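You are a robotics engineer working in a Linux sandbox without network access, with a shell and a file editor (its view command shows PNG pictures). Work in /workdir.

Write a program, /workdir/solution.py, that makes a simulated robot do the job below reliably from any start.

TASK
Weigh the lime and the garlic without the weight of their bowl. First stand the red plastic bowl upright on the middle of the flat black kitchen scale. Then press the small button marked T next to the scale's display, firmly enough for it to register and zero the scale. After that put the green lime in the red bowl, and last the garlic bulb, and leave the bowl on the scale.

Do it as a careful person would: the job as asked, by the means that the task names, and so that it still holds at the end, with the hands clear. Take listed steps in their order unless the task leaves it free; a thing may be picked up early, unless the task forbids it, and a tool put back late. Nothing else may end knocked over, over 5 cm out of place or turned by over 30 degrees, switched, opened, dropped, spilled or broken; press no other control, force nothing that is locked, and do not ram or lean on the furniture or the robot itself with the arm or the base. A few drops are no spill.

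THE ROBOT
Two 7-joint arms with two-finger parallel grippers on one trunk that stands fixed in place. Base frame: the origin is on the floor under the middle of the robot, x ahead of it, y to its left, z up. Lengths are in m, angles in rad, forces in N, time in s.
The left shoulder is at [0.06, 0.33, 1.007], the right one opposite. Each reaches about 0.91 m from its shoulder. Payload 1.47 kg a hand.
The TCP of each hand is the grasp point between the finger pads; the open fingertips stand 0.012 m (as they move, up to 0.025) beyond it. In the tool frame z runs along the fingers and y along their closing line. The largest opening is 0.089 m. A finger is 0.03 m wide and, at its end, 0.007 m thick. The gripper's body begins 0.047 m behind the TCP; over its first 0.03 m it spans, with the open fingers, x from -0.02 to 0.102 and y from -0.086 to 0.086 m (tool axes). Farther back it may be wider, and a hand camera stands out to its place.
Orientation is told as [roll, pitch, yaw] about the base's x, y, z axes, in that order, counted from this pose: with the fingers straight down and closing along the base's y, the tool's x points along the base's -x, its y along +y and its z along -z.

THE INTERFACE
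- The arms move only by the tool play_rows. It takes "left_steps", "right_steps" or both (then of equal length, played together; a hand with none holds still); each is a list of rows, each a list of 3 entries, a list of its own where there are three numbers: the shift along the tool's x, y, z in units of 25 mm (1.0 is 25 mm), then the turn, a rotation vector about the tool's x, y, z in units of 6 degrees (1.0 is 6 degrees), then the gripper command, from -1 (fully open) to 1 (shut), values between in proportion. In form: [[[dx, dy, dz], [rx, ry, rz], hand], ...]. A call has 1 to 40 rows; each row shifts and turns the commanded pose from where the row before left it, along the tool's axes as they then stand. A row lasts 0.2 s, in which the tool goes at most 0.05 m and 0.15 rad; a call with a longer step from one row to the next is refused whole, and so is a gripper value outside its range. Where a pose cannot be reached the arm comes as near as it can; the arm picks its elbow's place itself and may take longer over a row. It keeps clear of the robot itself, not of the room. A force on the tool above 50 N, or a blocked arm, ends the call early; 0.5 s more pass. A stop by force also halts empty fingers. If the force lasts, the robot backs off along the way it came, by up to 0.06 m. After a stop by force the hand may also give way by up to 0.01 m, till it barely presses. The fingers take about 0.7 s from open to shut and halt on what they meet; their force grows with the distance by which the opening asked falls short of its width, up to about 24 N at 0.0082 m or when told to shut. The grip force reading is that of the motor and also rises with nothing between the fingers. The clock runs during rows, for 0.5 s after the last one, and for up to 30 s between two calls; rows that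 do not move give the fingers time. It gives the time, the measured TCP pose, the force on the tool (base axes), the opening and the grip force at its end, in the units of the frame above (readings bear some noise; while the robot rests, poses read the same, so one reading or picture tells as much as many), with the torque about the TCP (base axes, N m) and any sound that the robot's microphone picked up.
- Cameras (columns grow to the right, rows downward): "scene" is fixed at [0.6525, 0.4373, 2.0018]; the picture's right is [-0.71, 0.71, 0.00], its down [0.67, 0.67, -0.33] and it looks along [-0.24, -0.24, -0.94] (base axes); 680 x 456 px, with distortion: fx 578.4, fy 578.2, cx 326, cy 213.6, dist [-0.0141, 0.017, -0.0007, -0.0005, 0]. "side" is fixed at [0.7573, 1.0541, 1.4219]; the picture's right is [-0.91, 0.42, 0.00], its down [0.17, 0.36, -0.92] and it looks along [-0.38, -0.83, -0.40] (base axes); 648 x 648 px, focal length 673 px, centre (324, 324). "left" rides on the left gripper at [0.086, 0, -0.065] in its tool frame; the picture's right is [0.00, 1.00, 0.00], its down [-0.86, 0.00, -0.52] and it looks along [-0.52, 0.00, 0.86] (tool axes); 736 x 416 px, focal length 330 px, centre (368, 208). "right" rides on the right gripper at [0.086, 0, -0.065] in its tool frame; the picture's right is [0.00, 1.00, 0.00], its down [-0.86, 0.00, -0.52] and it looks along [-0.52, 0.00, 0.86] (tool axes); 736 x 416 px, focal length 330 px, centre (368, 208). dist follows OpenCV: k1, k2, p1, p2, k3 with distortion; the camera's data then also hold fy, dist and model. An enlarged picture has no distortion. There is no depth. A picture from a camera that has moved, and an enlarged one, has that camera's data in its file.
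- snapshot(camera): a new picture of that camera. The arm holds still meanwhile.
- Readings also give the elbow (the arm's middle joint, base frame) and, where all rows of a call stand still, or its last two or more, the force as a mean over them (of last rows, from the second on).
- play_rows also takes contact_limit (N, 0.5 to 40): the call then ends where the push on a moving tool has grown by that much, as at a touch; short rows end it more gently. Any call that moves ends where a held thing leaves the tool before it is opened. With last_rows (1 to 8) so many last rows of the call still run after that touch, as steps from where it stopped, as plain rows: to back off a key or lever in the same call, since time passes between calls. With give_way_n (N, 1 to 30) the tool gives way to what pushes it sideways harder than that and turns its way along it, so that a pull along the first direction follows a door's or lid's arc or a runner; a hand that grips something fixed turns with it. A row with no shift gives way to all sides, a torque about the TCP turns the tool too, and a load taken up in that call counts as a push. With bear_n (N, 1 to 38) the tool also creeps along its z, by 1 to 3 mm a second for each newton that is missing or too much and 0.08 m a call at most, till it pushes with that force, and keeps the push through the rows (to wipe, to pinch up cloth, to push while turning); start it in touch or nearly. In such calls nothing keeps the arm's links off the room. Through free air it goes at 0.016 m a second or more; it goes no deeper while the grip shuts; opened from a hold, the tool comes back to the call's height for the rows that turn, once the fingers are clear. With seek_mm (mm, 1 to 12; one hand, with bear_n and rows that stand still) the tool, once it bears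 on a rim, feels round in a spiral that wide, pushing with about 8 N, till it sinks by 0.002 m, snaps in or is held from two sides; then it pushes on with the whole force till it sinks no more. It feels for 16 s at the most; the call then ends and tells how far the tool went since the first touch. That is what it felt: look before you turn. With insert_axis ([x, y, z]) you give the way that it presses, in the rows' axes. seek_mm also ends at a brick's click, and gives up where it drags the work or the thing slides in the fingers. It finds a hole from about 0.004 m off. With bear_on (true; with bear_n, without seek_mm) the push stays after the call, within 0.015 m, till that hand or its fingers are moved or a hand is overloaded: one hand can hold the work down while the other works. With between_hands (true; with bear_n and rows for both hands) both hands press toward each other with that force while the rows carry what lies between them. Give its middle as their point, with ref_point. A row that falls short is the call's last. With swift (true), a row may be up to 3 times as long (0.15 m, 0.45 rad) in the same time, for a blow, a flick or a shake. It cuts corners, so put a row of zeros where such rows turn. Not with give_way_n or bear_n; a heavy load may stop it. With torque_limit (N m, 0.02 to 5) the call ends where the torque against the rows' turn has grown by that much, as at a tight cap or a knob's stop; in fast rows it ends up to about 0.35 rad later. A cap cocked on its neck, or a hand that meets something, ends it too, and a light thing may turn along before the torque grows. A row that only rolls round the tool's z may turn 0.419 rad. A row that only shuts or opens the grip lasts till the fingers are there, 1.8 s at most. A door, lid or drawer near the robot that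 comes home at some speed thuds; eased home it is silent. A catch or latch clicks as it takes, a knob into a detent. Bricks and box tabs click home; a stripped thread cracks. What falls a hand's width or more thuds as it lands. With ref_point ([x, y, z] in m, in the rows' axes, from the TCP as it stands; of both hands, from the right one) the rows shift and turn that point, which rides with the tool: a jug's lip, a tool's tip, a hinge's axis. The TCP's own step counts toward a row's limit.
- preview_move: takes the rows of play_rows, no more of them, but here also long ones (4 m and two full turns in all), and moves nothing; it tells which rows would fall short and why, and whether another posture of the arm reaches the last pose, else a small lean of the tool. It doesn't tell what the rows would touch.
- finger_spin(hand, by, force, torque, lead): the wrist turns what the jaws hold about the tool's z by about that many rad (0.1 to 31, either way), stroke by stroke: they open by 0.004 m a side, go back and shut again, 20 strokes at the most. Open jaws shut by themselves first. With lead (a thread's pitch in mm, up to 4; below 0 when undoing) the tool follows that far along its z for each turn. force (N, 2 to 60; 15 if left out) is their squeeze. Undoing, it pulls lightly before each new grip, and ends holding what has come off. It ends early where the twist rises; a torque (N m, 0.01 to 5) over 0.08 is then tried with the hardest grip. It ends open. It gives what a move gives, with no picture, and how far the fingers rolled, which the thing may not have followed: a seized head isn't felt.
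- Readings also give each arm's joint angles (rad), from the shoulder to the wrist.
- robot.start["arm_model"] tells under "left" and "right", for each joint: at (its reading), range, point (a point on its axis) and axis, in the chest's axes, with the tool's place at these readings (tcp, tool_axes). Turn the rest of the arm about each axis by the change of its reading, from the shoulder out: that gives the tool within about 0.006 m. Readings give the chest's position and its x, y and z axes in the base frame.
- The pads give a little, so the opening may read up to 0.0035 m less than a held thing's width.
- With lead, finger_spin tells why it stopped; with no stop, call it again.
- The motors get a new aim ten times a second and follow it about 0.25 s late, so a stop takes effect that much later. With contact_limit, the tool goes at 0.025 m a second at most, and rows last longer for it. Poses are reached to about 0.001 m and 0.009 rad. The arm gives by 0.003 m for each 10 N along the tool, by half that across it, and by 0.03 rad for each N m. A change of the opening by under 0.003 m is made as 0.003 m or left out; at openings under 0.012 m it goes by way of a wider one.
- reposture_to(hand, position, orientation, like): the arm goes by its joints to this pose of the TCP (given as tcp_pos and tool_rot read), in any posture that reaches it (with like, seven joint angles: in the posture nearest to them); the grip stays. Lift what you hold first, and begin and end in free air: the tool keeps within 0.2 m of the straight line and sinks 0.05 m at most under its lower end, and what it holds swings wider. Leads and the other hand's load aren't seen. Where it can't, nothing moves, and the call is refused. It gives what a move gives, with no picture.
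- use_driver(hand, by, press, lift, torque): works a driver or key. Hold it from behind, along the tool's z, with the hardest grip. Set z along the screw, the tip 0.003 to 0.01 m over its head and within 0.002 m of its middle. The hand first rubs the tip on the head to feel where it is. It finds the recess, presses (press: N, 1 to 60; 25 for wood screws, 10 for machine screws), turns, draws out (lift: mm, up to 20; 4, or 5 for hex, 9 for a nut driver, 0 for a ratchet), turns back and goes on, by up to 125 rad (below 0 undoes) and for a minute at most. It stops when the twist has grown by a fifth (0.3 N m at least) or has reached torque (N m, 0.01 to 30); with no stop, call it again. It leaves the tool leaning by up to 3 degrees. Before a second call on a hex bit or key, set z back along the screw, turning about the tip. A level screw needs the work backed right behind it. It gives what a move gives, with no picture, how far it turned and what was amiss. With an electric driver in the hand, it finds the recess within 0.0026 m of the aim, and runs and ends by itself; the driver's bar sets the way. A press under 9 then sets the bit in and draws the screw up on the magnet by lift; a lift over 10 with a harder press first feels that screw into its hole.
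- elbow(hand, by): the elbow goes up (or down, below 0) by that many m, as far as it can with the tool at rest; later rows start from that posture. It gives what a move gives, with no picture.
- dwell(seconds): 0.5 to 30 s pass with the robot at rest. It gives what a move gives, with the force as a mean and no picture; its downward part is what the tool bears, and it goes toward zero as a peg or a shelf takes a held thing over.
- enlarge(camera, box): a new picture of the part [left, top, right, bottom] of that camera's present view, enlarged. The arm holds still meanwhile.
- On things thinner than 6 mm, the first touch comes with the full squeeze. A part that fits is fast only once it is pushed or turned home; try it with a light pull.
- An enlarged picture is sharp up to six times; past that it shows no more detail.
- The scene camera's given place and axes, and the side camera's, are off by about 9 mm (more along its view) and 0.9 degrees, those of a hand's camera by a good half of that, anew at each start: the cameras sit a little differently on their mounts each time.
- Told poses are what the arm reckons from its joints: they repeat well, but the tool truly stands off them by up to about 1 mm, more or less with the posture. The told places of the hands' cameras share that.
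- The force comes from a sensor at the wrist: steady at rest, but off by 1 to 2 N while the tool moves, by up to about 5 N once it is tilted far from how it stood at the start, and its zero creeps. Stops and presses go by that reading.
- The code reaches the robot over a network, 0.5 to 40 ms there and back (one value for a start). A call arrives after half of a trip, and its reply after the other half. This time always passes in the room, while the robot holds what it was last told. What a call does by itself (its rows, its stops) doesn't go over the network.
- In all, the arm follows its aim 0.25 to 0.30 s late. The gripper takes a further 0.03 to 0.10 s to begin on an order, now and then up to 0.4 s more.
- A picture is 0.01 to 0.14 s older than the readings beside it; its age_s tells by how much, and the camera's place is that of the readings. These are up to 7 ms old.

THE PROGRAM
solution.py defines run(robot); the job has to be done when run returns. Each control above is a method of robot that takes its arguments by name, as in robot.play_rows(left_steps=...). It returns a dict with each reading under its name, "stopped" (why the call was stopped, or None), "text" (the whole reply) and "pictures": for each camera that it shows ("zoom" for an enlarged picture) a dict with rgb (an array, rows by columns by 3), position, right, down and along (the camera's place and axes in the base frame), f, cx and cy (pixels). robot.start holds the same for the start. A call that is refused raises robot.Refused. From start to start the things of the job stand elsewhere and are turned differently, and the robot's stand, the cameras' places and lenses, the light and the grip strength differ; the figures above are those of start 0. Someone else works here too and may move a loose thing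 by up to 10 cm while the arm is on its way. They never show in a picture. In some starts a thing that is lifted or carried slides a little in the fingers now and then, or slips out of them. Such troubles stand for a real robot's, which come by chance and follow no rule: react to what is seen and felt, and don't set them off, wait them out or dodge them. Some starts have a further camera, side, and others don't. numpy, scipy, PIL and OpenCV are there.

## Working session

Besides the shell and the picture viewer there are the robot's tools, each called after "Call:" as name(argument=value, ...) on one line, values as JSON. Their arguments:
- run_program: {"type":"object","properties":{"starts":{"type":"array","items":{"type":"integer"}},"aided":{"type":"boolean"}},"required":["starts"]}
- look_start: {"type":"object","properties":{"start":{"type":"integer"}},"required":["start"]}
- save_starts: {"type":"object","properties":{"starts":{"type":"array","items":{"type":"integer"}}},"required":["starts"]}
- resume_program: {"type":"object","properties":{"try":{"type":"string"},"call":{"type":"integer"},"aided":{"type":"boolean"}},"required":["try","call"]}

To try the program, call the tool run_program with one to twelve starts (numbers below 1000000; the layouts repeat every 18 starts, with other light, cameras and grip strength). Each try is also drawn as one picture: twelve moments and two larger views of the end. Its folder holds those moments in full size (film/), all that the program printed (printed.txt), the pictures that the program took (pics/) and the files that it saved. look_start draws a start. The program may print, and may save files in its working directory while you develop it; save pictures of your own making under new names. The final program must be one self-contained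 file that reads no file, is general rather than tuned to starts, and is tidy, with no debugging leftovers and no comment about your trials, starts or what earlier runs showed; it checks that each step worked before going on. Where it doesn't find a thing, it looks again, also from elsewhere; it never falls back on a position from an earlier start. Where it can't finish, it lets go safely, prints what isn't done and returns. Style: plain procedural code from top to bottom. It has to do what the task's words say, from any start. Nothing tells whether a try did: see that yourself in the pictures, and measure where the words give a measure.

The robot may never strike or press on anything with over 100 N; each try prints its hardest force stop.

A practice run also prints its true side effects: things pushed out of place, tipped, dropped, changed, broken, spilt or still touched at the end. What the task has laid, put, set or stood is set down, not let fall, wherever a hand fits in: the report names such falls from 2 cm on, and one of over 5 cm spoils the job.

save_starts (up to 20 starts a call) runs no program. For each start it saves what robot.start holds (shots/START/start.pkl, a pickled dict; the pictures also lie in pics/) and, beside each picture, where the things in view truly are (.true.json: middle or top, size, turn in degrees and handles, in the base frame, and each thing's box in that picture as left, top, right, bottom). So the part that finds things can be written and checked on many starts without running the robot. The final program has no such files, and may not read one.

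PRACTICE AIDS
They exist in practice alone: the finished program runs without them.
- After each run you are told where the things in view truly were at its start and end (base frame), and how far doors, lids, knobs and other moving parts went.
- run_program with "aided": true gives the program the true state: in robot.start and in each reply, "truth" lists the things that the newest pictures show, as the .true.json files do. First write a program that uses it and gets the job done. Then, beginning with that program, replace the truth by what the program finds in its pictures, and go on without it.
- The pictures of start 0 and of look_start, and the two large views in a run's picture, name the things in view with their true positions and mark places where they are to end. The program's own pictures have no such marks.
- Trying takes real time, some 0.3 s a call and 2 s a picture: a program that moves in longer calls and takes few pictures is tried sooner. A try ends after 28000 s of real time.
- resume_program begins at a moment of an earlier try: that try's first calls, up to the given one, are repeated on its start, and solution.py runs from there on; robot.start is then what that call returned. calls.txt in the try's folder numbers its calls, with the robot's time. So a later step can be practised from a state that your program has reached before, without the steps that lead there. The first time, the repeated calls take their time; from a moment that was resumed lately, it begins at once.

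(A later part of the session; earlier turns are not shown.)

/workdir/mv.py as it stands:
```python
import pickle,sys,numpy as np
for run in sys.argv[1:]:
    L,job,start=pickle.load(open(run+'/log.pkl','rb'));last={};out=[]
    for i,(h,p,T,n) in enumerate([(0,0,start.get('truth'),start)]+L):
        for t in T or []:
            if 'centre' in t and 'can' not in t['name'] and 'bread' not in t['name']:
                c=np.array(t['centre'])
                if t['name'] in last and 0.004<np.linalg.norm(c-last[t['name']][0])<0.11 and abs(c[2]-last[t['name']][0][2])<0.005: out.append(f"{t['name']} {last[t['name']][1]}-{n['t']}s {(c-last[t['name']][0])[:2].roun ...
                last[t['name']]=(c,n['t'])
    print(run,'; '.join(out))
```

Call:
run_program(starts=[0,8,9,11,12,14,15,16,17], aided=true)

```text
start 0: the program ran to its end; ended at 230 s after 177 calls; force stops 0; side effects: none; picture: runs/008_start0/film.png
truly, at the start (base frame, m): plastic bowl middle [0.6, 0.43, 0.93], turned 90.0 degrees; kitchen scale pan top [0.648, -0.18, 0.918], turned -90.0 degrees; kitchen scale tare button middle [0.544, -0.235, 0.919], slid to -0.0 (shut 0.0, open 0.002); lime middle [0.607, 0.112, 0.921], turned -25.0 degrees; garlic bulb middle [0.623, 0.007, 0.918], turned -40.0 degrees; tongs middle [0.54, 0.066, 0.915], turned 90.0 degrees; rice measuring cup middle [0.58, 0.58, 0.933], turned 90.0 degrees; bread slice middle [0.581, 0.717, 0.917]; kitchen scale middle [0.63, -0.18, 0.909], turned -90.0 degrees; bread board middle [0.58, 0.775, 0.905], turned 92.0 degrees; mixer beater middle [0.74, 0.13, 1.17], turned to -0.0 degrees (shut 0.0, open 360.0); bread slice middle [0.581, 0.832, 0.917]
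truly, at the end (base frame, m): plastic bowl middle [0.646, -0.179, 0.948], turned 17.0 degrees; kitchen scale pan top [0.648, -0.18, 0.918], turned -90.0 degrees; kitchen scale tare button middle [0.544, -0.235, 0.919], slid to -0.0 (shut 0.0, open 0.002); lime middle [0.63, -0.158, 0.946], turned -78.0 degrees; garlic bulb middle [0.662, -0.192, 0.943], turned -77.0 degrees; empty drink can middle [0.34, -0.65, 1.101], turned -180.0 degrees; cream jug middle [0.58, 0.28, 0.945], turned 90.0 degrees; empty drink can middle [0.255, -0.65, 1.101], turned -140.0 degrees; clay filter tap middle [0.715, -0.49, 1.088], turned to 0.0 degrees (shut 0.0, open 60.0); rice measuring cup middle [0.58, 0.58, 0.933], turned 90.0 degrees; empty drink can middle [0.17, -0.65, 1.101], turned -100.0 degrees; plastic beaker middle [0.69, -0.49, 0.958], turned 90.0 degrees; rice cooker heat dial middle [0.713, 0.45, 0.952], turned to 210.0 degrees (shut 210.0, open 0.0); kitchen scale middle [0.63, -0.18, 0.909], turned -90.0 degrees; mixer beater middle [0.74, 0.13, 1.17], turned to -0.0 degrees (shut 0.0, open 360.0); bread slice middle [0.581, 0.717, 0.917]
truly, parts that move: kitchen scale tare button slides from 0 (shut) to 2 (open) mm: -0 at the start, -0 to 2 on the way, -0 at the end; mixer beater turns from 0 (shut) to 360 (open) degrees: -0 at the start, -0 to -0 on the way, -0 at the end; clay filter tap turns from 0 (shut) to 60 (open) degrees: 0 at the start, 0 to 0 on the way, 0 at the end; rice cooker heat dial turns from 210 (shut) to 0 (open) degrees: 210 at the start, 210 to 210 on the way, 210 at the end; mixer head turns from 0 (shut) to 55 (open) degrees: 55 at the start, 55 to 55 on the way, 55 at the end; torch switch turns from -10 (shut) to 10 (open) degrees: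 -10 at the start, -10 to -10 on the way, -10 at the end; toaster browning dial turns from 0 (shut) to 250 (open) degrees: 100 at the start, 100 to 100 on the way, 100 at the end; toaster lever slides from 0 (shut) to 76 (open) mm: -0 at the start, -0 to -0 on the way, -0 at the end
The lime and the garlic are in the bowl on the zeroed scale.

start 8: the program ran to its end; ended at 204 s after 154 calls; force stops 0; side effects: none; picture: runs/008_start8/film.png
truly, at the start (base frame, m): plastic bowl middle [0.65, 0.38, 0.93], turned 90.0 degrees; kitchen scale pan top [0.698, -0.23, 0.918], turned -90.0 degrees; kitchen scale tare button middle [0.594, -0.285, 0.919], slid to -0.0 (shut 0.0, open 0.002); lime middle [0.67, 0.021, 0.921], turned -88.0 degrees; garlic bulb middle [0.668, -0.086, 0.918], turned 37.0 degrees; tongs middle [0.59, 0.016, 0.915], turned 90.0 degrees; cream jug middle [0.63, 0.23, 0.945], turned 90.0 degrees; mixer beater middle [0.79, 0.08, 1.17], turned to -0.0 degrees (shut 0.0, open 360.0)
truly, at the end (base frame, m): plastic bowl middle [0.689, -0.227, 0.948], turned 45.0 degrees; kitchen scale pan top [0.698, -0.23, 0.918], turned -90.0 degrees; kitchen scale tare button middle [0.594, -0.285, 0.919], slid to -0.0 (shut 0.0, open 0.002); lime middle [0.708, -0.222, 0.946], turned -103.0 degrees; garlic bulb middle [0.663, -0.23, 0.944], turned -75.0 degrees; rice measuring cup middle [0.63, 0.53, 0.933], turned 90.0 degrees; cream jug middle [0.63, 0.23, 0.945], turned 90.0 degrees; empty drink can middle [0.39, -0.7, 1.101], turned -180.0 degrees; clay filter tap middle [0.765, -0.54, 1.088], turned to 0.0 degrees (shut 0.0, open 60.0); kitchen scale middle [0.68, -0.23, 0.909], turned -90.0 degrees; rice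 cooker heat dial middle [0.763, 0.4, 0.952], turned to 210.0 degrees (shut 210.0, open 0.0); empty drink can middle [0.305, -0.7, 1.101], turned -140.0 degrees; plastic beaker middle [0.74, -0.54, 0.958], turned 90.0 degrees; bread slice middle [0.631, 0.667, 0.917]; empty drink can middle [0.22, -0.7, 1.101], turned -100.0 degrees; rice cooker lid middle [0.893, 0.4, 1.115], turned -90.0 degrees
truly, parts that move: kitchen scale tare button slides from 0 (shut) to 2 (open) mm: -0 at the start, -0 to 2 on the way, -0 at the end; mixer beater turns from 0 (shut) to 360 (open) degrees: -0 at the start, -0 to -0 on the way, -0 at the end; clay filter tap turns from 0 (shut) to 60 (open) degrees: 0 at the start, 0 to 0 on the way, 0 at the end; rice cooker heat dial turns from 210 (shut) to 0 (open) degrees: 210 at the start, 210 to 210 on the way, 210 at the end; toaster browning dial turns from 0 (shut) to 250 (open) degrees: 100 at the start, 100 to 100 on the way, 100 at the end; mixer head turns from 0 (shut) to 55 (open) degrees: 55 at the start, 55 to 55 on the way, 55 at the end; torch switch turns from -10 (shut) to 10 (open) degrees: -10 at the start, -10 to -10 on the way, -10 at the end; toaster cancel button slides from 0 (shut) to 2 (open) mm: -0 at the start, -0 to -0 on the way, -0 at the end
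The lime and the garlic are in the bowl on the zeroed scale.

start 9: the program ran to its end; ended at 199 s after 154 calls; force stops 0; side effects: none; picture: runs/008_start9/film.png
truly, at the start (base frame, m): plastic bowl middle [0.565, 0.395, 0.93], turned 180.0 degrees; kitchen scale pan top [0.648, -0.23, 0.918], turned -90.0 degrees; kitchen scale tare button middle [0.544, -0.285, 0.919], slid to -0.0 (shut 0.0, open 0.002); lime middle [0.609, 0.065, 0.921], turned 16.0 degrees; garlic bulb middle [0.606, -0.078, 0.918], turned 161.0 degrees; tongs middle [0.54, 0.016, 0.915], turned 90.0 degrees; kitchen scale middle [0.63, -0.23, 0.909], turned -90.0 degrees; cream jug middle [0.58, 0.23, 0.945], turned 90.0 degrees; mixer beater middle [0.74, 0.08, 1.17], turned to -0.0 degrees (shut 0.0, open 360.0)
truly, at the end (base frame, m): plastic bowl middle [0.648, -0.226, 0.948], turned 127.0 degrees; kitchen scale pan top [0.648, -0.23, 0.918], turned -90.0 degrees; kitchen scale tare button middle [0.544, -0.285, 0.919], slid to -0.0 (shut 0.0, open 0.002); lime middle [0.663, -0.202, 0.946], turned -98.0 degrees; garlic bulb middle [0.637, -0.242, 0.943], turned -115.0 degrees; rice measuring cup middle [0.58, 0.53, 0.933], turned 90.0 degrees; cream jug middle [0.58, 0.23, 0.945], turned 90.0 degrees; empty drink can middle [0.34, -0.7, 1.101], turned -180.0 degrees; clay filter tap middle [0.715, -0.54, 1.088], turned to 0.0 degrees (shut 0.0, open 60.0); kitchen scale middle [0.63, -0.23, 0.909], turned -90.0 degrees; rice cooker heat dial middle [0.713, 0.4, 0.952], turned to 210.0 degrees (shut 210.0, open 0.0); empty drink can middle [0.255, -0.7, 1.101], turned -140.0 degrees; plastic beaker middle [0.69, -0.54, 0.958], turned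 90.0 degrees; bread slice middle [0.581, 0.667, 0.917]; empty drink can middle [0.17, -0.7, 1.101], turned -100.0 degrees; rice cooker lid middle [0.843, 0.4, 1.115], turned -90.0 degrees
truly, parts that move: kitchen scale tare button slides from 0 (shut) to 2 (open) mm: -0 at the start, -0 to 2 on the way, -0 at the end; mixer beater turns from 0 (shut) to 360 (open) degrees: -0 at the start, -0 to -0 on the way, -0 at the end; rice cooker heat dial turns from 210 (shut) to 0 (open) degrees: 210 at the start, 210 to 210 on the way, 210 at the end; clay filter tap turns from 0 (shut) to 60 (open) degrees: 0 at the start, 0 to 0 on the way, 0 at the end; toaster browning dial turns from 0 (shut) to 250 (open) degrees: 100 at the start, 100 to 100 on the way, 100 at the end; counter top drawer slides from 0 (shut) to 360 (open) mm: 0 at the start, 0 to 0 on the way, 0 at the end; toaster cancel button slides from 0 (shut) to 2 (open) mm: -0 at the start, -0 to -0 on the way, -0 at the end
The lime and the garlic are in the bowl on the zeroed scale.

start 11: the program ran to its end; ended at 197 s after 154 calls; force stops 0; side effects: none; picture: runs/008_start11/film.png
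truly, at the start (base frame, m): plastic bowl middle [0.559, 0.378, 0.93], turned 79.0 degrees; kitchen scale pan top [0.648, -0.23, 0.918], turned -90.0 degrees; kitchen scale tare button middle [0.544, -0.285, 0.919], slid to -0.0 (shut 0.0, open 0.002); lime middle [0.628, 0.102, 0.921], turned 85.0 degrees; garlic bulb middle [0.608, -0.019, 0.918], turned 155.0 degrees; cream jug middle [0.58, 0.23, 0.945], turned 90.0 degrees; tongs middle [0.54, 0.016, 0.915], turned 90.0 degrees; mixer beater middle [0.74, 0.08, 1.17], turned to -0.0 degrees (shut 0.0, open 360.0); kitchen scale middle [0.63, -0.23, 0.909], turned -90.0 degrees
truly, at the end (base frame, m): plastic bowl middle [0.643, -0.228, 0.948], turned 29.0 degrees; kitchen scale pan top [0.648, -0.23, 0.918], turned -90.0 degrees; kitchen scale tare button middle [0.544, -0.285, 0.919], slid to -0.0 (shut 0.0, open 0.002); lime middle [0.654, -0.201, 0.946], turned 1.0 degrees; garlic bulb middle [0.643, -0.241, 0.943], turned 82.0 degrees; rice measuring cup middle [0.58, 0.53, 0.933], turned 90.0 degrees; cream jug middle [0.58, 0.23, 0.945], turned 90.0 degrees; empty drink can middle [0.34, -0.7, 1.101], turned -180.0 degrees; clay filter tap middle [0.715, -0.54, 1.088], turned to 0.0 degrees (shut 0.0, open 60.0); kitchen scale middle [0.63, -0.23, 0.909], turned -90.0 degrees; rice cooker heat dial middle [0.713, 0.4, 0.952], turned to 210.0 degrees (shut 210.0, open 0.0); empty drink can middle [0.255, -0.7, 1.101], turned -140.0 degrees; plastic beaker middle [0.69, -0.54, 0.958], turned 90.0 degrees; bread slice middle [0.581, 0.667, 0.917]; empty drink can middle [0.17, -0.7, 1.101], turned -100.0 degrees; rice cooker lid middle [0.843, 0.4, 1.115], turned -90.0 degrees
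truly, parts that move: kitchen scale tare button slides from 0 (shut) to 2 (open) mm: -0 at the start, -0 to 2 on the way, -0 at the end; mixer beater turns from 0 (shut) to 360 (open) degrees: -0 at the start, -0 to -0 on the way, -0 at the end; rice cooker heat dial turns from 210 (shut) to 0 (open) degrees: 210 at the start, 210 to 210 on the way, 210 at the end; clay filter tap turns from 0 (shut) to 60 (open) degrees: 0 at the start, 0 to 0 on the way, 0 at the end; toaster browning dial turns from 0 (shut) to 250 (open) degrees: 100 at the start, 100 to 100 on the way, 100 at the end; mixer head turns from 0 (shut) to 55 (open) degrees: 55 at the start, 55 to 55 on the way, 55 at the end; torch switch turns from -10 (shut) to 10 (open) degrees: -10 at the start, -10 to -10 on the way, -10 at the end; toaster lever slides from 0 (shut) to 76 (open) mm: -0 at the start, -0 to -0 on the way, -0 at the end
The lime and the garlic are in the bowl on the zeroed scale.

start 12: the program ran to its end; ended at 194 s after 154 calls; force stops 0; side effects: none; picture: runs/008_start12/film.png
truly, at the start (base frame, m): plastic bowl middle [0.65, 0.38, 0.93], turned 90.0 degrees; kitchen scale pan top [0.698, -0.23, 0.918], turned -90.0 degrees; kitchen scale tare button middle [0.594, -0.285, 0.919], slid to -0.0 (shut 0.0, open 0.002); lime middle [0.703, -0.07, 0.921], turned 93.0 degrees; garlic bulb middle [0.669, 0.011, 0.918], turned 70.0 degrees; cream jug middle [0.63, 0.23, 0.945], turned 90.0 degrees; tongs middle [0.59, 0.016, 0.915], turned 90.0 degrees
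truly, at the end (base frame, m): plastic bowl middle [0.698, -0.227, 0.948], turned 45.0 degrees; kitchen scale pan top [0.698, -0.23, 0.918], turned -90.0 degrees; kitchen scale tare button middle [0.594, -0.285, 0.919], slid to -0.0 (shut 0.0, open 0.002); lime middle [0.718, -0.222, 0.946], turned 21.0 degrees; garlic bulb middle [0.671, -0.227, 0.943], turned 78.0 degrees; rice measuring cup middle [0.63, 0.53, 0.933], turned 90.0 degrees; cream jug middle [0.63, 0.23, 0.945], turned 90.0 degrees; empty drink can middle [0.39, -0.7, 1.101], turned -180.0 degrees; clay filter tap middle [0.765, -0.54, 1.088], turned to 0.0 degrees (shut 0.0, open 60.0); kitchen scale middle [0.68, -0.23, 0.909], turned -90.0 degrees; rice cooker heat dial middle [0.763, 0.4, 0.952], turned to 210.0 degrees (shut 210.0, open 0.0); empty drink can middle [0.305, -0.7, 1.101], turned -140.0 degrees; plastic beaker middle [0.74, -0.54, 0.958], turned 90.0 degrees; bread slice middle [0.631, 0.667, 0.917]; rice cooker lid middle [0.893, 0.4, 1.115], turned -90.0 degrees; toaster browning dial middle [0.742, 0.66, 0.938], turned to 100.0 degrees (shut 0.0, open 250.0)
truly, parts that move: kitchen scale tare button slides from 0 (shut) to 2 (open) mm: -0 at the start, -0 to 2 on the way, -0 at the end; mixer beater turns from 0 (shut) to 360 (open) degrees: -0 at the start, -0 to -0 on the way, -0 at the end; clay filter tap turns from 0 (shut) to 60 (open) degrees: 0 at the start, 0 to 0 on the way, 0 at the end; rice cooker heat dial turns from 210 (shut) to 0 (open) degrees: 210 at the start, 210 to 210 on the way, 210 at the end; toaster browning dial turns from 0 (shut) to 250 (open) degrees: 100 at the start, 100 to 100 on the way, 100 at the end; mixer head turns from 0 (shut) to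 55 (open) degrees: 55 at the start, 55 to 55 on the way, 55 at the end; torch switch turns from -10 (shut) to 10 (open) degrees: -10 at the start, -10 to -10 on the way, -10 at the end; toaster cancel button slides from 0 (shut) to 2 (open) mm: -0 at the start, -0 to -0 on the way, -0 at the end
The lime and the garlic are in the bowl on the zeroed scale.

start 14: the program ran to its end; ended at 203 s after 154 calls; force stops 0; side effects: none; picture: runs/008_start14/film.png
truly, at the start (base frame, m): plastic bowl middle [0.55, 0.43, 0.93], turned 90.0 degrees; kitchen scale pan top [0.598, -0.18, 0.918], turned -90.0 degrees; kitchen scale tare button middle [0.494, -0.235, 0.919], slid to -0.0 (shut 0.0, open 0.002); lime middle [0.553, 0.057, 0.921], turned 19.0 degrees; garlic bulb middle [0.61, -0.048, 0.918], turned 73.0 degrees; tongs middle [0.49, 0.066, 0.915], turned 90.0 degrees; kitchen scale middle [0.58, -0.18, 0.909], turned -90.0 degrees; cream jug middle [0.53, 0.28, 0.945], turned 90.0 degrees; mixer beater middle [0.69, 0.13, 1.17], turned to -0.0 degrees (shut 0.0, open 360.0); mixing bowl middle [0.72, 0.13, 0.978], turned 90.0 degrees
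truly, at the end (base frame, m): plastic bowl middle [0.595, -0.182, 0.948], turned 30.0 degrees; kitchen scale pan top [0.598, -0.18, 0.918], turned -90.0 degrees; kitchen scale tare button middle [0.494, -0.235, 0.919], slid to -0.0 (shut 0.0, open 0.002); lime middle [0.583, -0.159, 0.946], turned -40.0 degrees; garlic bulb middle [0.601, -0.204, 0.943], turned 60.0 degrees; cream jug middle [0.53, 0.28, 0.945], turned 90.0 degrees; clay filter tap middle [0.665, -0.49, 1.088], turned to 0.0 degrees (shut 0.0, open 60.0); empty drink can middle [0.205, -0.65, 1.101], turned -140.0 degrees; rice measuring cup middle [0.53, 0.58, 0.933], turned 90.0 degrees; plastic beaker middle [0.64, -0.49, 0.958], turned 90.0 degrees; rice cooker heat dial middle [0.663, 0.45, 0.952], turned to 210.0 degrees (shut 210.0, open 0.0); empty drink can middle [0.12, -0.65, 1.101], turned -100.0 degrees; kitchen scale middle [0.58, -0.18, 0.909], turned -90.0 degrees; mixer beater middle [0.69, 0.13, 1.17], turned to -0.0 degrees (shut 0.0, open 360.0); rice cooker lid middle [0.793, 0.45, 1.115], turned -90.0 degrees; bread slice middle [0.531, 0.717, 0.917]
truly, parts that move: kitchen scale tare button slides from 0 (shut) to 2 (open) mm: -0 at the start, -0 to 2 on the way, -0 at the end; mixer beater turns from 0 (shut) to 360 (open) degrees: -0 at the start, -0 to -0 on the way, -0 at the end; clay filter tap turns from 0 (shut) to 60 (open) degrees: 0 at the start, 0 to 0 on the way, 0 at the end; rice cooker heat dial turns from 210 (shut) to 0 (open) degrees: 210 at the start, 210 to 210 on the way, 210 at the end; toaster browning dial turns from 0 (shut) to 250 (open) degrees: 100 at the start, 100 to 100 on the way, 100 at the end; counter top drawer slides from 0 (shut)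 to 360 (open) mm: 0 at the start, 0 to 0 on the way, 0 at the end
The lime and the garlic are in the bowl on the zeroed scale.

start 15: the program ran to its end; ended at 225 s after 172 calls; force stops 0; side effects: none; picture: runs/008_start15/film.png
truly, at the start (base frame, m): plastic bowl middle [0.589, 0.373, 0.93], turned -179.0 degrees; kitchen scale pan top [0.648, -0.23, 0.918], turned -90.0 degrees; kitchen scale tare button middle [0.544, -0.285, 0.919], slid to -0.0 (shut 0.0, open 0.002); lime middle [0.628, 0.103, 0.921], turned 85.0 degrees; garlic bulb middle [0.694, -0.098, 0.918], turned -157.0 degrees; tongs middle [0.54, 0.016, 0.915], turned 90.0 degrees; cream jug middle [0.58, 0.23, 0.945], turned 90.0 degrees; kitchen scale middle [0.63, -0.23, 0.909], turned -90.0 degrees; mixer beater middle [0.74, 0.08, 1.17], turned to -0.0 degrees (shut 0.0, open 360.0)
truly, at the end (base frame, m): plastic bowl middle [0.645, -0.227, 0.948], turned 128.0 degrees; kitchen scale pan top [0.648, -0.23, 0.918], turned -90.0 degrees; kitchen scale tare button middle [0.544, -0.285, 0.919], slid to -0.0 (shut 0.0, open 0.002); lime middle [0.632, -0.198, 0.946], turned 23.0 degrees; garlic bulb middle [0.638, -0.249, 0.943], turned -165.0 degrees; rice measuring cup middle [0.58, 0.53, 0.933], turned 90.0 degrees; cream jug middle [0.58, 0.23, 0.945], turned 90.0 degrees; empty drink can middle [0.34, -0.7, 1.101], turned -180.0 degrees; clay filter tap middle [0.715, -0.54, 1.088], turned to 0.0 degrees (shut 0.0, open 60.0); kitchen scale middle [0.63, -0.23, 0.909], turned -90.0 degrees; rice cooker heat dial middle [0.713, 0.4, 0.952], turned to 210.0 degrees (shut 210.0, open 0.0); empty drink can middle [0.255, -0.7, 1.101], turned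 -140.0 degrees; plastic beaker middle [0.69, -0.54, 0.958], turned 90.0 degrees; bread slice middle [0.581, 0.667, 0.917]; empty drink can middle [0.17, -0.7, 1.101], turned -100.0 degrees; rice cooker lid middle [0.843, 0.4, 1.115], turned -90.0 degrees
truly, parts that move: kitchen scale tare button slides from 0 (shut) to 2 (open) mm: -0 at the start, -0 to 2 on the way, -0 at the end; mixer beater turns from 0 (shut) to 360 (open) degrees: -0 at the start, -0 to -0 on the way, -0 at the end; rice cooker heat dial turns from 210 (shut) to 0 (open) degrees: 210 at the start, 210 to 210 on the way, 210 at the end; clay filter tap turns from 0 (shut) to 60 (open) degrees: 0 at the start, 0 to 0 on the way, 0 at the end; mixer head turns from 0 (shut) to 55 (open) degrees: 55 at the start, 55 to 55 on the way, 55 at the end; torch switch turns from -10 (shut) to 10 (open) degrees: -10 at the start, -10 to -10 on the way, -10 at the end; toaster browning dial turns from 0 (shut) to 250 (open) degrees: 100 at the start, 100 to 100 on the way, 100 at the end; toaster lever slides from 0 (shut) to 76 (open) mm: -0 at the start, -0 to -0 on the way, -0 at the end
The lime and the garlic are in the bowl on the zeroed scale.

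start 16: the program ran to its end; ended at 201 s after 154 calls; force stops 0; side effects: none; picture: runs/008_start16/film.png
truly, at the start (base frame, m): plastic bowl middle [0.621, 0.429, 0.93], turned -8.0 degrees; kitchen scale pan top [0.648, -0.18, 0.918], turned -90.0 degrees; kitchen scale tare button middle [0.544, -0.235, 0.919], slid to -0.0 (shut 0.0, open 0.002); lime middle [0.604, 0.086, 0.922], turned -72.0 degrees; garlic bulb middle [0.692, -0.038, 0.918], turned 36.0 degrees; tongs middle [0.54, 0.066, 0.915], turned 90.0 degrees; kitchen scale middle [0.63, -0.18, 0.909], turned -90.0 degrees; cream jug middle [0.58, 0.28, 0.945], turned 90.0 degrees; mixer beater middle [0.74, 0.13, 1.17], turned to -0.0 degrees (shut 0.0, open 360.0)
truly, at the end (base frame, m): plastic bowl middle [0.647, -0.181, 0.948], turned -63.0 degrees; kitchen scale pan top [0.648, -0.18, 0.918], turned -90.0 degrees; kitchen scale tare button middle [0.544, -0.235, 0.919], slid to -0.0 (shut 0.0, open 0.002); lime middle [0.636, -0.159, 0.946], turned -121.0 degrees; garlic bulb middle [0.649, -0.199, 0.943], turned 28.0 degrees; empty drink can middle [0.34, -0.65, 1.101], turned -180.0 degrees; cream jug middle [0.58, 0.28, 0.945], turned 90.0 degrees; empty drink can middle [0.255, -0.65, 1.101], turned -140.0 degrees; clay filter tap middle [0.715, -0.49, 1.088], turned to 0.0 degrees (shut 0.0, open 60.0); rice measuring cup middle [0.58, 0.58, 0.933], turned 90.0 degrees; plastic beaker middle [0.69, -0.49, 0.958], turned 90.0 degrees; rice cooker heat dial middle [0.713, 0.45, 0.952], turned to 210.0 degrees (shut 210.0, open 0.0); empty drink can middle [0.17, -0.65, 1.101], turned -100.0 degrees; kitchen scale middle [0.63, -0.18, 0.909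], turned -90.0 degrees; mixer beater middle [0.74, 0.13, 1.17], turned to -0.0 degrees (shut 0.0, open 360.0); rice cooker lid middle [0.843, 0.45, 1.115], turned -90.0 degrees
truly, parts that move: kitchen scale tare button slides from 0 (shut) to 2 (open) mm: -0 at the start, -0 to 2 on the way, -0 at the end; mixer beater turns from 0 (shut) to 360 (open) degrees: -0 at the start, -0 to -0 on the way, -0 at the end; clay filter tap turns from 0 (shut) to 60 (open) degrees: 0 at the start, 0 to 0 on the way, 0 at the end; rice cooker heat dial turns from 210 (shut) to 0 (open) degrees: 210 at the start, 210 to 210 on the way, 210 at the end; mixer head turns from 0 (shut) to 55 (open) degrees: 55 at the start, 55 to 55 on the way, 55 at the end; torch switch turns from -10 (shut) to 10 (open) degrees: -10 at the start, -10 to -10 on the way, -10 at the end; toaster browning dial turns from 0 (shut) to 250 (open) degrees: 100 at the start, 100 to 100 on the way, 100 at the end; toaster lever slides from 0 (shut) to 76 (open) mm: -0 at the start, -0 to -0 on the way, -0 at the end
The lime and the garlic are in the bowl on the zeroed scale.

start 17: the program ran to its end; ended at 268 s after 211 calls; force stops 0; side effects: none; picture: runs/008_start17/film.png
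truly, at the start (base frame, m): plastic bowl middle [0.521, 0.426, 0.93], turned -101.0 degrees; kitchen scale pan top [0.598, -0.18, 0.918], turned -90.0 degrees; kitchen scale tare button middle [0.494, -0.235, 0.919], slid to -0.0 (shut 0.0, open 0.002); lime middle [0.559, 0.095, 0.921], turned -44.0 degrees; garlic bulb middle [0.594, -0.026, 0.918], turned 163.0 degrees; mixer beater middle [0.69, 0.13, 1.17], turned to -0.0 degrees (shut 0.0, open 360.0); cream jug middle [0.53, 0.28, 0.945], turned 90.0 degrees; tongs middle [0.49, 0.066, 0.915], turned 90.0 degrees; kitchen scale middle [0.58, -0.18, 0.909], turned -90.0 degrees; mixing bowl middle [0.72, 0.13, 0.978], turned 90.0 degrees
truly, at the end (base frame, m): plastic bowl middle [0.602, -0.183, 0.948], turned -133.0 degrees; kitchen scale pan top [0.598, -0.18, 0.918], turned -90.0 degrees; kitchen scale tare button middle [0.494, -0.235, 0.919], slid to -0.0 (shut 0.0, open 0.002); lime middle [0.589, -0.163, 0.946], turned -92.0 degrees; garlic bulb middle [0.609, -0.198, 0.943], turned 170.0 degrees; empty drink can middle [0.29, -0.65, 1.101], turned -180.0 degrees; cream jug middle [0.53, 0.28, 0.945], turned 90.0 degrees; clay filter tap middle [0.665, -0.49, 1.088], turned to 0.0 degrees (shut 0.0, open 60.0); empty drink can middle [0.205, -0.65, 1.101], turned -140.0 degrees; rice measuring cup middle [0.53, 0.58, 0.933], turned 90.0 degrees; plastic beaker middle [0.64, -0.49, 0.958], turned 90.0 degrees; rice cooker heat dial middle [0.663, 0.45, 0.952], turned to 210.0 degrees (shut 210.0, open 0.0); empty drink can middle [0.12, -0.65, 1.101], turned -100.0 degrees; kitchen scale middle [0.58, -0.18, 0.909], turned -90.0 degrees; mixer beater middle [0.69, 0.13, 1.17], turned to -0.0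 degrees (shut 0.0, open 360.0); rice cooker lid middle [0.793, 0.45, 1.115], turned -90.0 degrees
truly, parts that move: kitchen scale tare button slides from 0 (shut) to 2 (open) mm: -0 at the start, -0 to 2 on the way, -0 at the end; mixer beater turns from 0 (shut) to 360 (open) degrees: -0 at the start, -0 to -0 on the way, -0 at the end; clay filter tap turns from 0 (shut) to 60 (open) degrees: 0 at the start, 0 to 0 on the way, 0 at the end; rice cooker heat dial turns from 210 (shut) to 0 (open) degrees: 210 at the start, 210 to 210 on the way, 210 at the end; mixer head turns from 0 (shut) to 55 (open) degrees: 55 at the start, 55 to 55 on the way, 55 at the end; torch switch turns from -10 (shut) to 10 (open) degrees: -10 at the start, -10 to -10 on the way, -10 at the end; toaster browning dial turns from 0 (shut) to 250 (open) degrees: 100 at the start, 100 to 100 on the way, 100 at the end; toaster lever slides from 0 (shut) to 76 (open) mm: -0 at the start, -0 to -0 on the way, -0 at the end
The lime and the garlic are in the bowl on the zeroed scale.
```

```bash
cd /workdir && cat > brief.py <<'E'
import sys,re
for run in sys.argv[1:]:
    out=[];b=[]
    for l in open(run+'/trace.txt'):
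        if l.startswith('plan_'): out.append('\n    '+l.split('[')[0].split('_')[1 if 'bowl' in l else 2].replace('grip ','').strip()+' '+' '.join(re.findall(r'(?:score|hand):([^,]*)',l)+re.findall(r'ypr(\(.*?\))',l)));b=[]
        elif '_shift' in l:
            v=eval(l.split('->')[1]);out.append('sh:'+('None' if v is None else '%.0f'%(1000*(v[0]**2+v[1]**2)**.5)))
        elif l.startswith('borne'):
            b.append(float(l.split('->')[1]))
            if len(b)==2: out.append('W%.1f'%(b[1]-b[0]))
        elif l.startswith('CHANGED'): out.append('CHANGED')
        elif l.startswith('survey'):
            a,c=map(int,re.search(r'pics (\d+):(\d+)',l).groups())
            if c-a!=12: out.append('survey%d'%(c-a))
        elif l.startswith('shows_zero'): out.append('zero:'+l.split('-> ')[1][0])
        elif ' w ' in l:
            if 'STOP' in l and ('touch' not in l or "limit': 3" not in l): out.append('['+l.split('STOP')[1].strip()[:90]+']')
            w=float(l.split(' w ')[1].split()[0])
            if 0.0005<w<0.012 or 0.037<w<0.0505:
                s='w%.1f'%(w*1000)
                if s not in out[-3:]: out.append(s)
    print(run.split('/')[-1],' '.join(out).replace('\n    ','| '))
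E
python3 brief.py runs/008*; python3 mv.py runs/008*
```

```text
008_start0 | bowl 23.4 left (116,2,-18) sh:28 | bowl 23.77 left (-77,-2,17) sh:1 w6.0 sh:2 sh:2 zero:T | lime -0.452 right (172,-16,-7) sh:3 w44.7 W0.6 sh:1 | garlic 12.04 right (0,10,0) sh:2 w45.6 W0.6 w45.3 sh:3
008_start11 | bowl 23.1 left (-84,-1,17) sh:5 w6.1 sh:3 sh:4 zero:T | lime 9.484 right (172,-16,-7) sh:3 w46.9 W0.9 sh:3 | garlic 11.75 right (-7,10,0) sh:1 w47.3 W0.4 sh:2
008_start12 | bowl 21.36 left (-85,-1,18) sh:2 w4.8 sh:2 sh:3 zero:T | lime 11.38 right (68,10,-7) sh:1 w42.2 W0.6 sh:1 | garlic 8.722 right (-7,20,0) sh:4 w44.9 w44.5 W0.4 sh:1
008_start14 | bowl 23.9 left (101,2,-17) sh:4 w5.9 w6.3 sh:2 sh:2 zero:T | lime 4.921 right (0,10,0) sh:1 w43.7 W0.5 sh:1 | garlic 10.03 right (112,0,0) sh:1 w45.5 W0.5 sh:1
008_start15 | bowl 23.1 left (-85,-1,18) sh:1 w6.1 w5.1 CHANGED survey24 sh:3 sh:3 zero:T | lime 9.498 right (172,-16,-7) sh:3 w46.1 W0.4 sh:2 w45.4 | garlic 10.22 right (90,10,0) sh:1 w41.3 W0.3 sh:1
008_start16 | bowl 23.9 left (100,2,-18) sh:2 w5.7 sh:2 sh:2 zero:T | lime -3.037 right (172,-8,-7) sh:5 w46.8 W0.4 sh:2 | garlic 10.22 right (112,0,-7) sh:2 w40.5 W0.8 sh:1
008_start17 | bowl 24.1 left (-78,-2,17) sh:42 | bowl 23.9 left (100,1,-17) sh:4 w4.7 w4.3 [stopped in row 10 (left hand): the held thing left the tool] | bowl 23.94 left (-82,-1,17) sh:3 w2.9 sh:2 sh:3 zero:T | lime 4.239 right (172,-8,-7) sh:3 w45.4 w44.3 W1.1 sh:2 | garlic 12.49 right (112,0,0) sh:5 w44.3 W0.6 sh:3
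008_start8 | bowl 21.32 left (-85,-1,18) sh:4 w4.5 w4.8 sh:2 sh:2 zero:T | lime 11.06 right (0,30,0) sh:0 w46.7 W0.7 sh:2 | garlic 10.37 right (150,-8,0) sh:3 w45.6 W0.4 sh:1
008_start9 | bowl 23.1 left (-83,-1,17) sh:1 w5.3 w4.8 sh:2 sh:3 zero:T | lime 5.115 right (172,-8,0) sh:1 w43.7 W0.9 sh:0 | garlic 10.84 right (-15,0,-7) sh:3 w47.3 W0.3 sh:1
runs/008_start0 plastic bowl 24.4-32.3s [-0.021  0.022]
runs/008_start11 
runs/008_start12 
runs/008_start14 lime 174.4-189.5s [-0.003  0.005]
runs/008_start15 
runs/008_start16 
runs/008_start17 plastic bowl 24.1-31.7s [ 0.042 -0.005]; plastic bowl 57.4-66.5s [-0.056 -0.027]
runs/008_start8 plastic bowl 174.5-190.3s [-0.006 -0.002]
runs/008_start9 lime 171.6-185.1s [0.003 0.004]
```

```bash
cd /workdir && sed -n '1,/^press_tare/p' runs/008_start17/trace.txt | cut -c1-190 | sed -n '9,40p'; grep -i -n "left the tool" runs/008_start17/calls.txt | cut -c1-600
```

```text
survey [pics 17:29] -> {bowl:{foot:[0.5626, 0.4229, 0.9031], mouth:[0.0166, -0.0224, 0.9996]}, scale:{ahead:[1.0, 0.0044, 0.0], pan:[0.598, -0.18, 0.9203]}, lime:[0.5582, 0.0955, 0.9233], ga
plan_bowl_grip [pics 29:29] -> {score:23.9, hand:left, pos:[0.4878, 0.4076, 0.962], rot:ypr(100,1,-17), above:[0.4705, 0.4029, 1.0192], opening:0.036, side:-1}
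   57.4 l 19  [0.4698, 0.4028, 1.0182] ypr(100,1,-17) j [-0.6  0.4  1.4] e0.27 F [0.0, -0.5, -0.1] w 0.036 
bowl_shift [pics 30:30] -> [-0.0027, 0.0023, 0.0]
   60.4 l 2 {'contact_limit': 5} [0.4878, 0.4078, 0.962] ypr(101,1,-17) j [-0.6  0.4  1.4] e0.28 F [0.0, -0.7, 0.4] w 0.036 
   61.9 l 3  [0.4877, 0.4078, 0.9633] ypr(100,1,-18) j [-0.6  0.4  1.4] e0.28 F [0.1, -0.1, 1.0] w 0.0047 
   62.9 l 2  [0.488, 0.4074, 0.9813] ypr(101,1,-17) j [-0.6  0.4  1.4] e0.28 F [0.1, -0.3, -0.5] w 0.0043 
   65.4 l 27  [0.4631, 0.2926, 1.1274] ypr(86,1,-17) j [-0.4  0.4  1.4] e0.26 F [-0.1, -0.6, 0.5] w 0.0 STOP stopped in row 10 (left hand): the held thing left the tool
   66.5 l 3  [0.4631, 0.2926, 1.1275] ypr(86,1,-17) j [-0.4  0.4  1.4] e0.26 F [0.1, -0.3, 0.3] w 0.0 
   68.0 l 3  [0.4631, 0.2926, 1.1274] ypr(86,1,-17) j [-0.4  0.4  1.4] e0.26 F [0.1, -0.4, 0.3] w 0.0158 
   69.3 l 3  [0.4631, 0.2926, 1.1274] ypr(86,1,-17) j [-0.4  0.4  1.4] e0.26 F [0.0, -0.4, 0.3] w 0.0299 
   70.5 l 3  [0.4446, 0.2928, 1.1839] ypr(86,1,-17) j [-0.4  0.4  1.4] e0.27 F [0.0, -0.3, 0.3] w 0.0299 
   74.1 l 15  [0.4289, 0.2996, 1.1728] ypr(0,0,0) j [-0.1  0.2  0. ] e0.32 F [0.0, -0.3, -0.3] w 0.0299 
   straighten left 74.1 [-0.1  0.2] 0.317 -> 75.1 [ 0.1 -0.3 -0.   1.8 -0.   1.7  0.1] None
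carry_bowl [pics 29:31] -> None
survey [pics 31:43] -> {bowl:{foot:[0.5065, 0.3956, 0.9027], mouth:[0.0129, -0.0164, 0.9998]}, scale:{ahead:[1.0, 0.0044, 0.0], pan:[0.598, -0.1803, 0.9203]}, lime:[0.5582, 0.0954, 0.9233], 
plan_bowl_grip [pics 43:43] -> {score:23.94, hand:left, pos:[0.4311, 0.3835, 0.9615], rot:ypr(-82,-1,17), above:[0.4135, 0.3799, 1.0187], opening:0.036, side:1}
   95.7 l 14  [0.4131, 0.38, 1.0186] ypr(-82,-1,17) j [ 0.4 -0.5 -1.2] e0.42 F [0.1, -0.3, 0.3] w 0.036 
bowl_shift [pics 44:44] -> [-0.0004, -0.0034, 0.0]
   98.7 l 2 {'contact_limit': 5} [0.431, 0.3833, 0.9612] ypr(-82,-1,17) j [ 0.4 -0.5 -1.2] e0.41 F [-0.2, -0.5, 0.5] w 0.036 
   100.3 l 3  [0.4309, 0.3833, 0.9616] ypr(-82,-1,17) j [ 0.4 -0.5 -1.2] e0.41 F [0.1, -0.3, 1.2] w 0.0029 
   101.2 l 2  [0.4316, 0.3837, 0.9816] ypr(-82,-1,17) j [ 0.5 -0.5 -1.2] e0.42 F [0.0, -0.4, -0.3] w 0.0029 
   107.3 l 27  [0.5336, -0.1189, 1.0078] ypr(-133,0,18) j [ 1.  -0.2 -1.6] e0.21 F [0.1, 0.0, -0.6] w 0.0029 
   109.7 l 13 {'contact_limit': 3} [0.5425, -0.1273, 0.9863] ypr(-133,0,18) j [ 0.9 -0.2 -1.6] e0.20 F [-0.2, 0.0, 0.1] w 0.0029 STOP stopped in row 9 (left hand): touch
   110.9 l 3  [0.5424, -0.1272, 0.9862] ypr(-133,0,18) j [ 0.9 -0.2 -1.6] e0.20 F [-0.1, -0.2, 0.3] w 0.0029 
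   111.9 l 5 {'contact_limit': 3} [0.5427, -0.1273, 0.9863] ypr(-133,0,18) j [ 0.9 -0.2 -1.6] e0.20 F [-0.2, 0.0, 0.7] w 0.0029 STOP stopped in row 3 (left hand): touch
   113.6 l 3  [0.5425, -0.1274, 0.9859] ypr(-133,0,18) j [ 0.9 -0.2 -1.6] e0.20 F [0.1, -0.1, 0.1] w 0.0158 
   115.0 l 3  [0.5425, -0.1274, 0.986] ypr(-133,0,18) j [ 0.9 -0.2 -1.6] e0.20 F [0.0, 0.0, 0.2] w 0.0299 
   116.1 l 3  [0.5285, -0.1139, 1.0424] ypr(-133,0,18) j [ 0.9 -0.2 -1.6] e0.22 F [0.1, -0.5, -0.1] w 0.0299 
   121.9 l 26  [0.4296, 0.3002, 1.1724] ypr(0,0,0) j [ 0.7 -0.5  0.2] e0.38 F [0.0, -0.2, -0.1] w 0.0299 
   straighten left 121.9 [ 0.7 -0.5] 0.3828 -> 123.3 [ 0.1 -0.3 -0.   1.8 -0.   1.7  0.1] None
carry_bowl [pics 43:45] -> None
```

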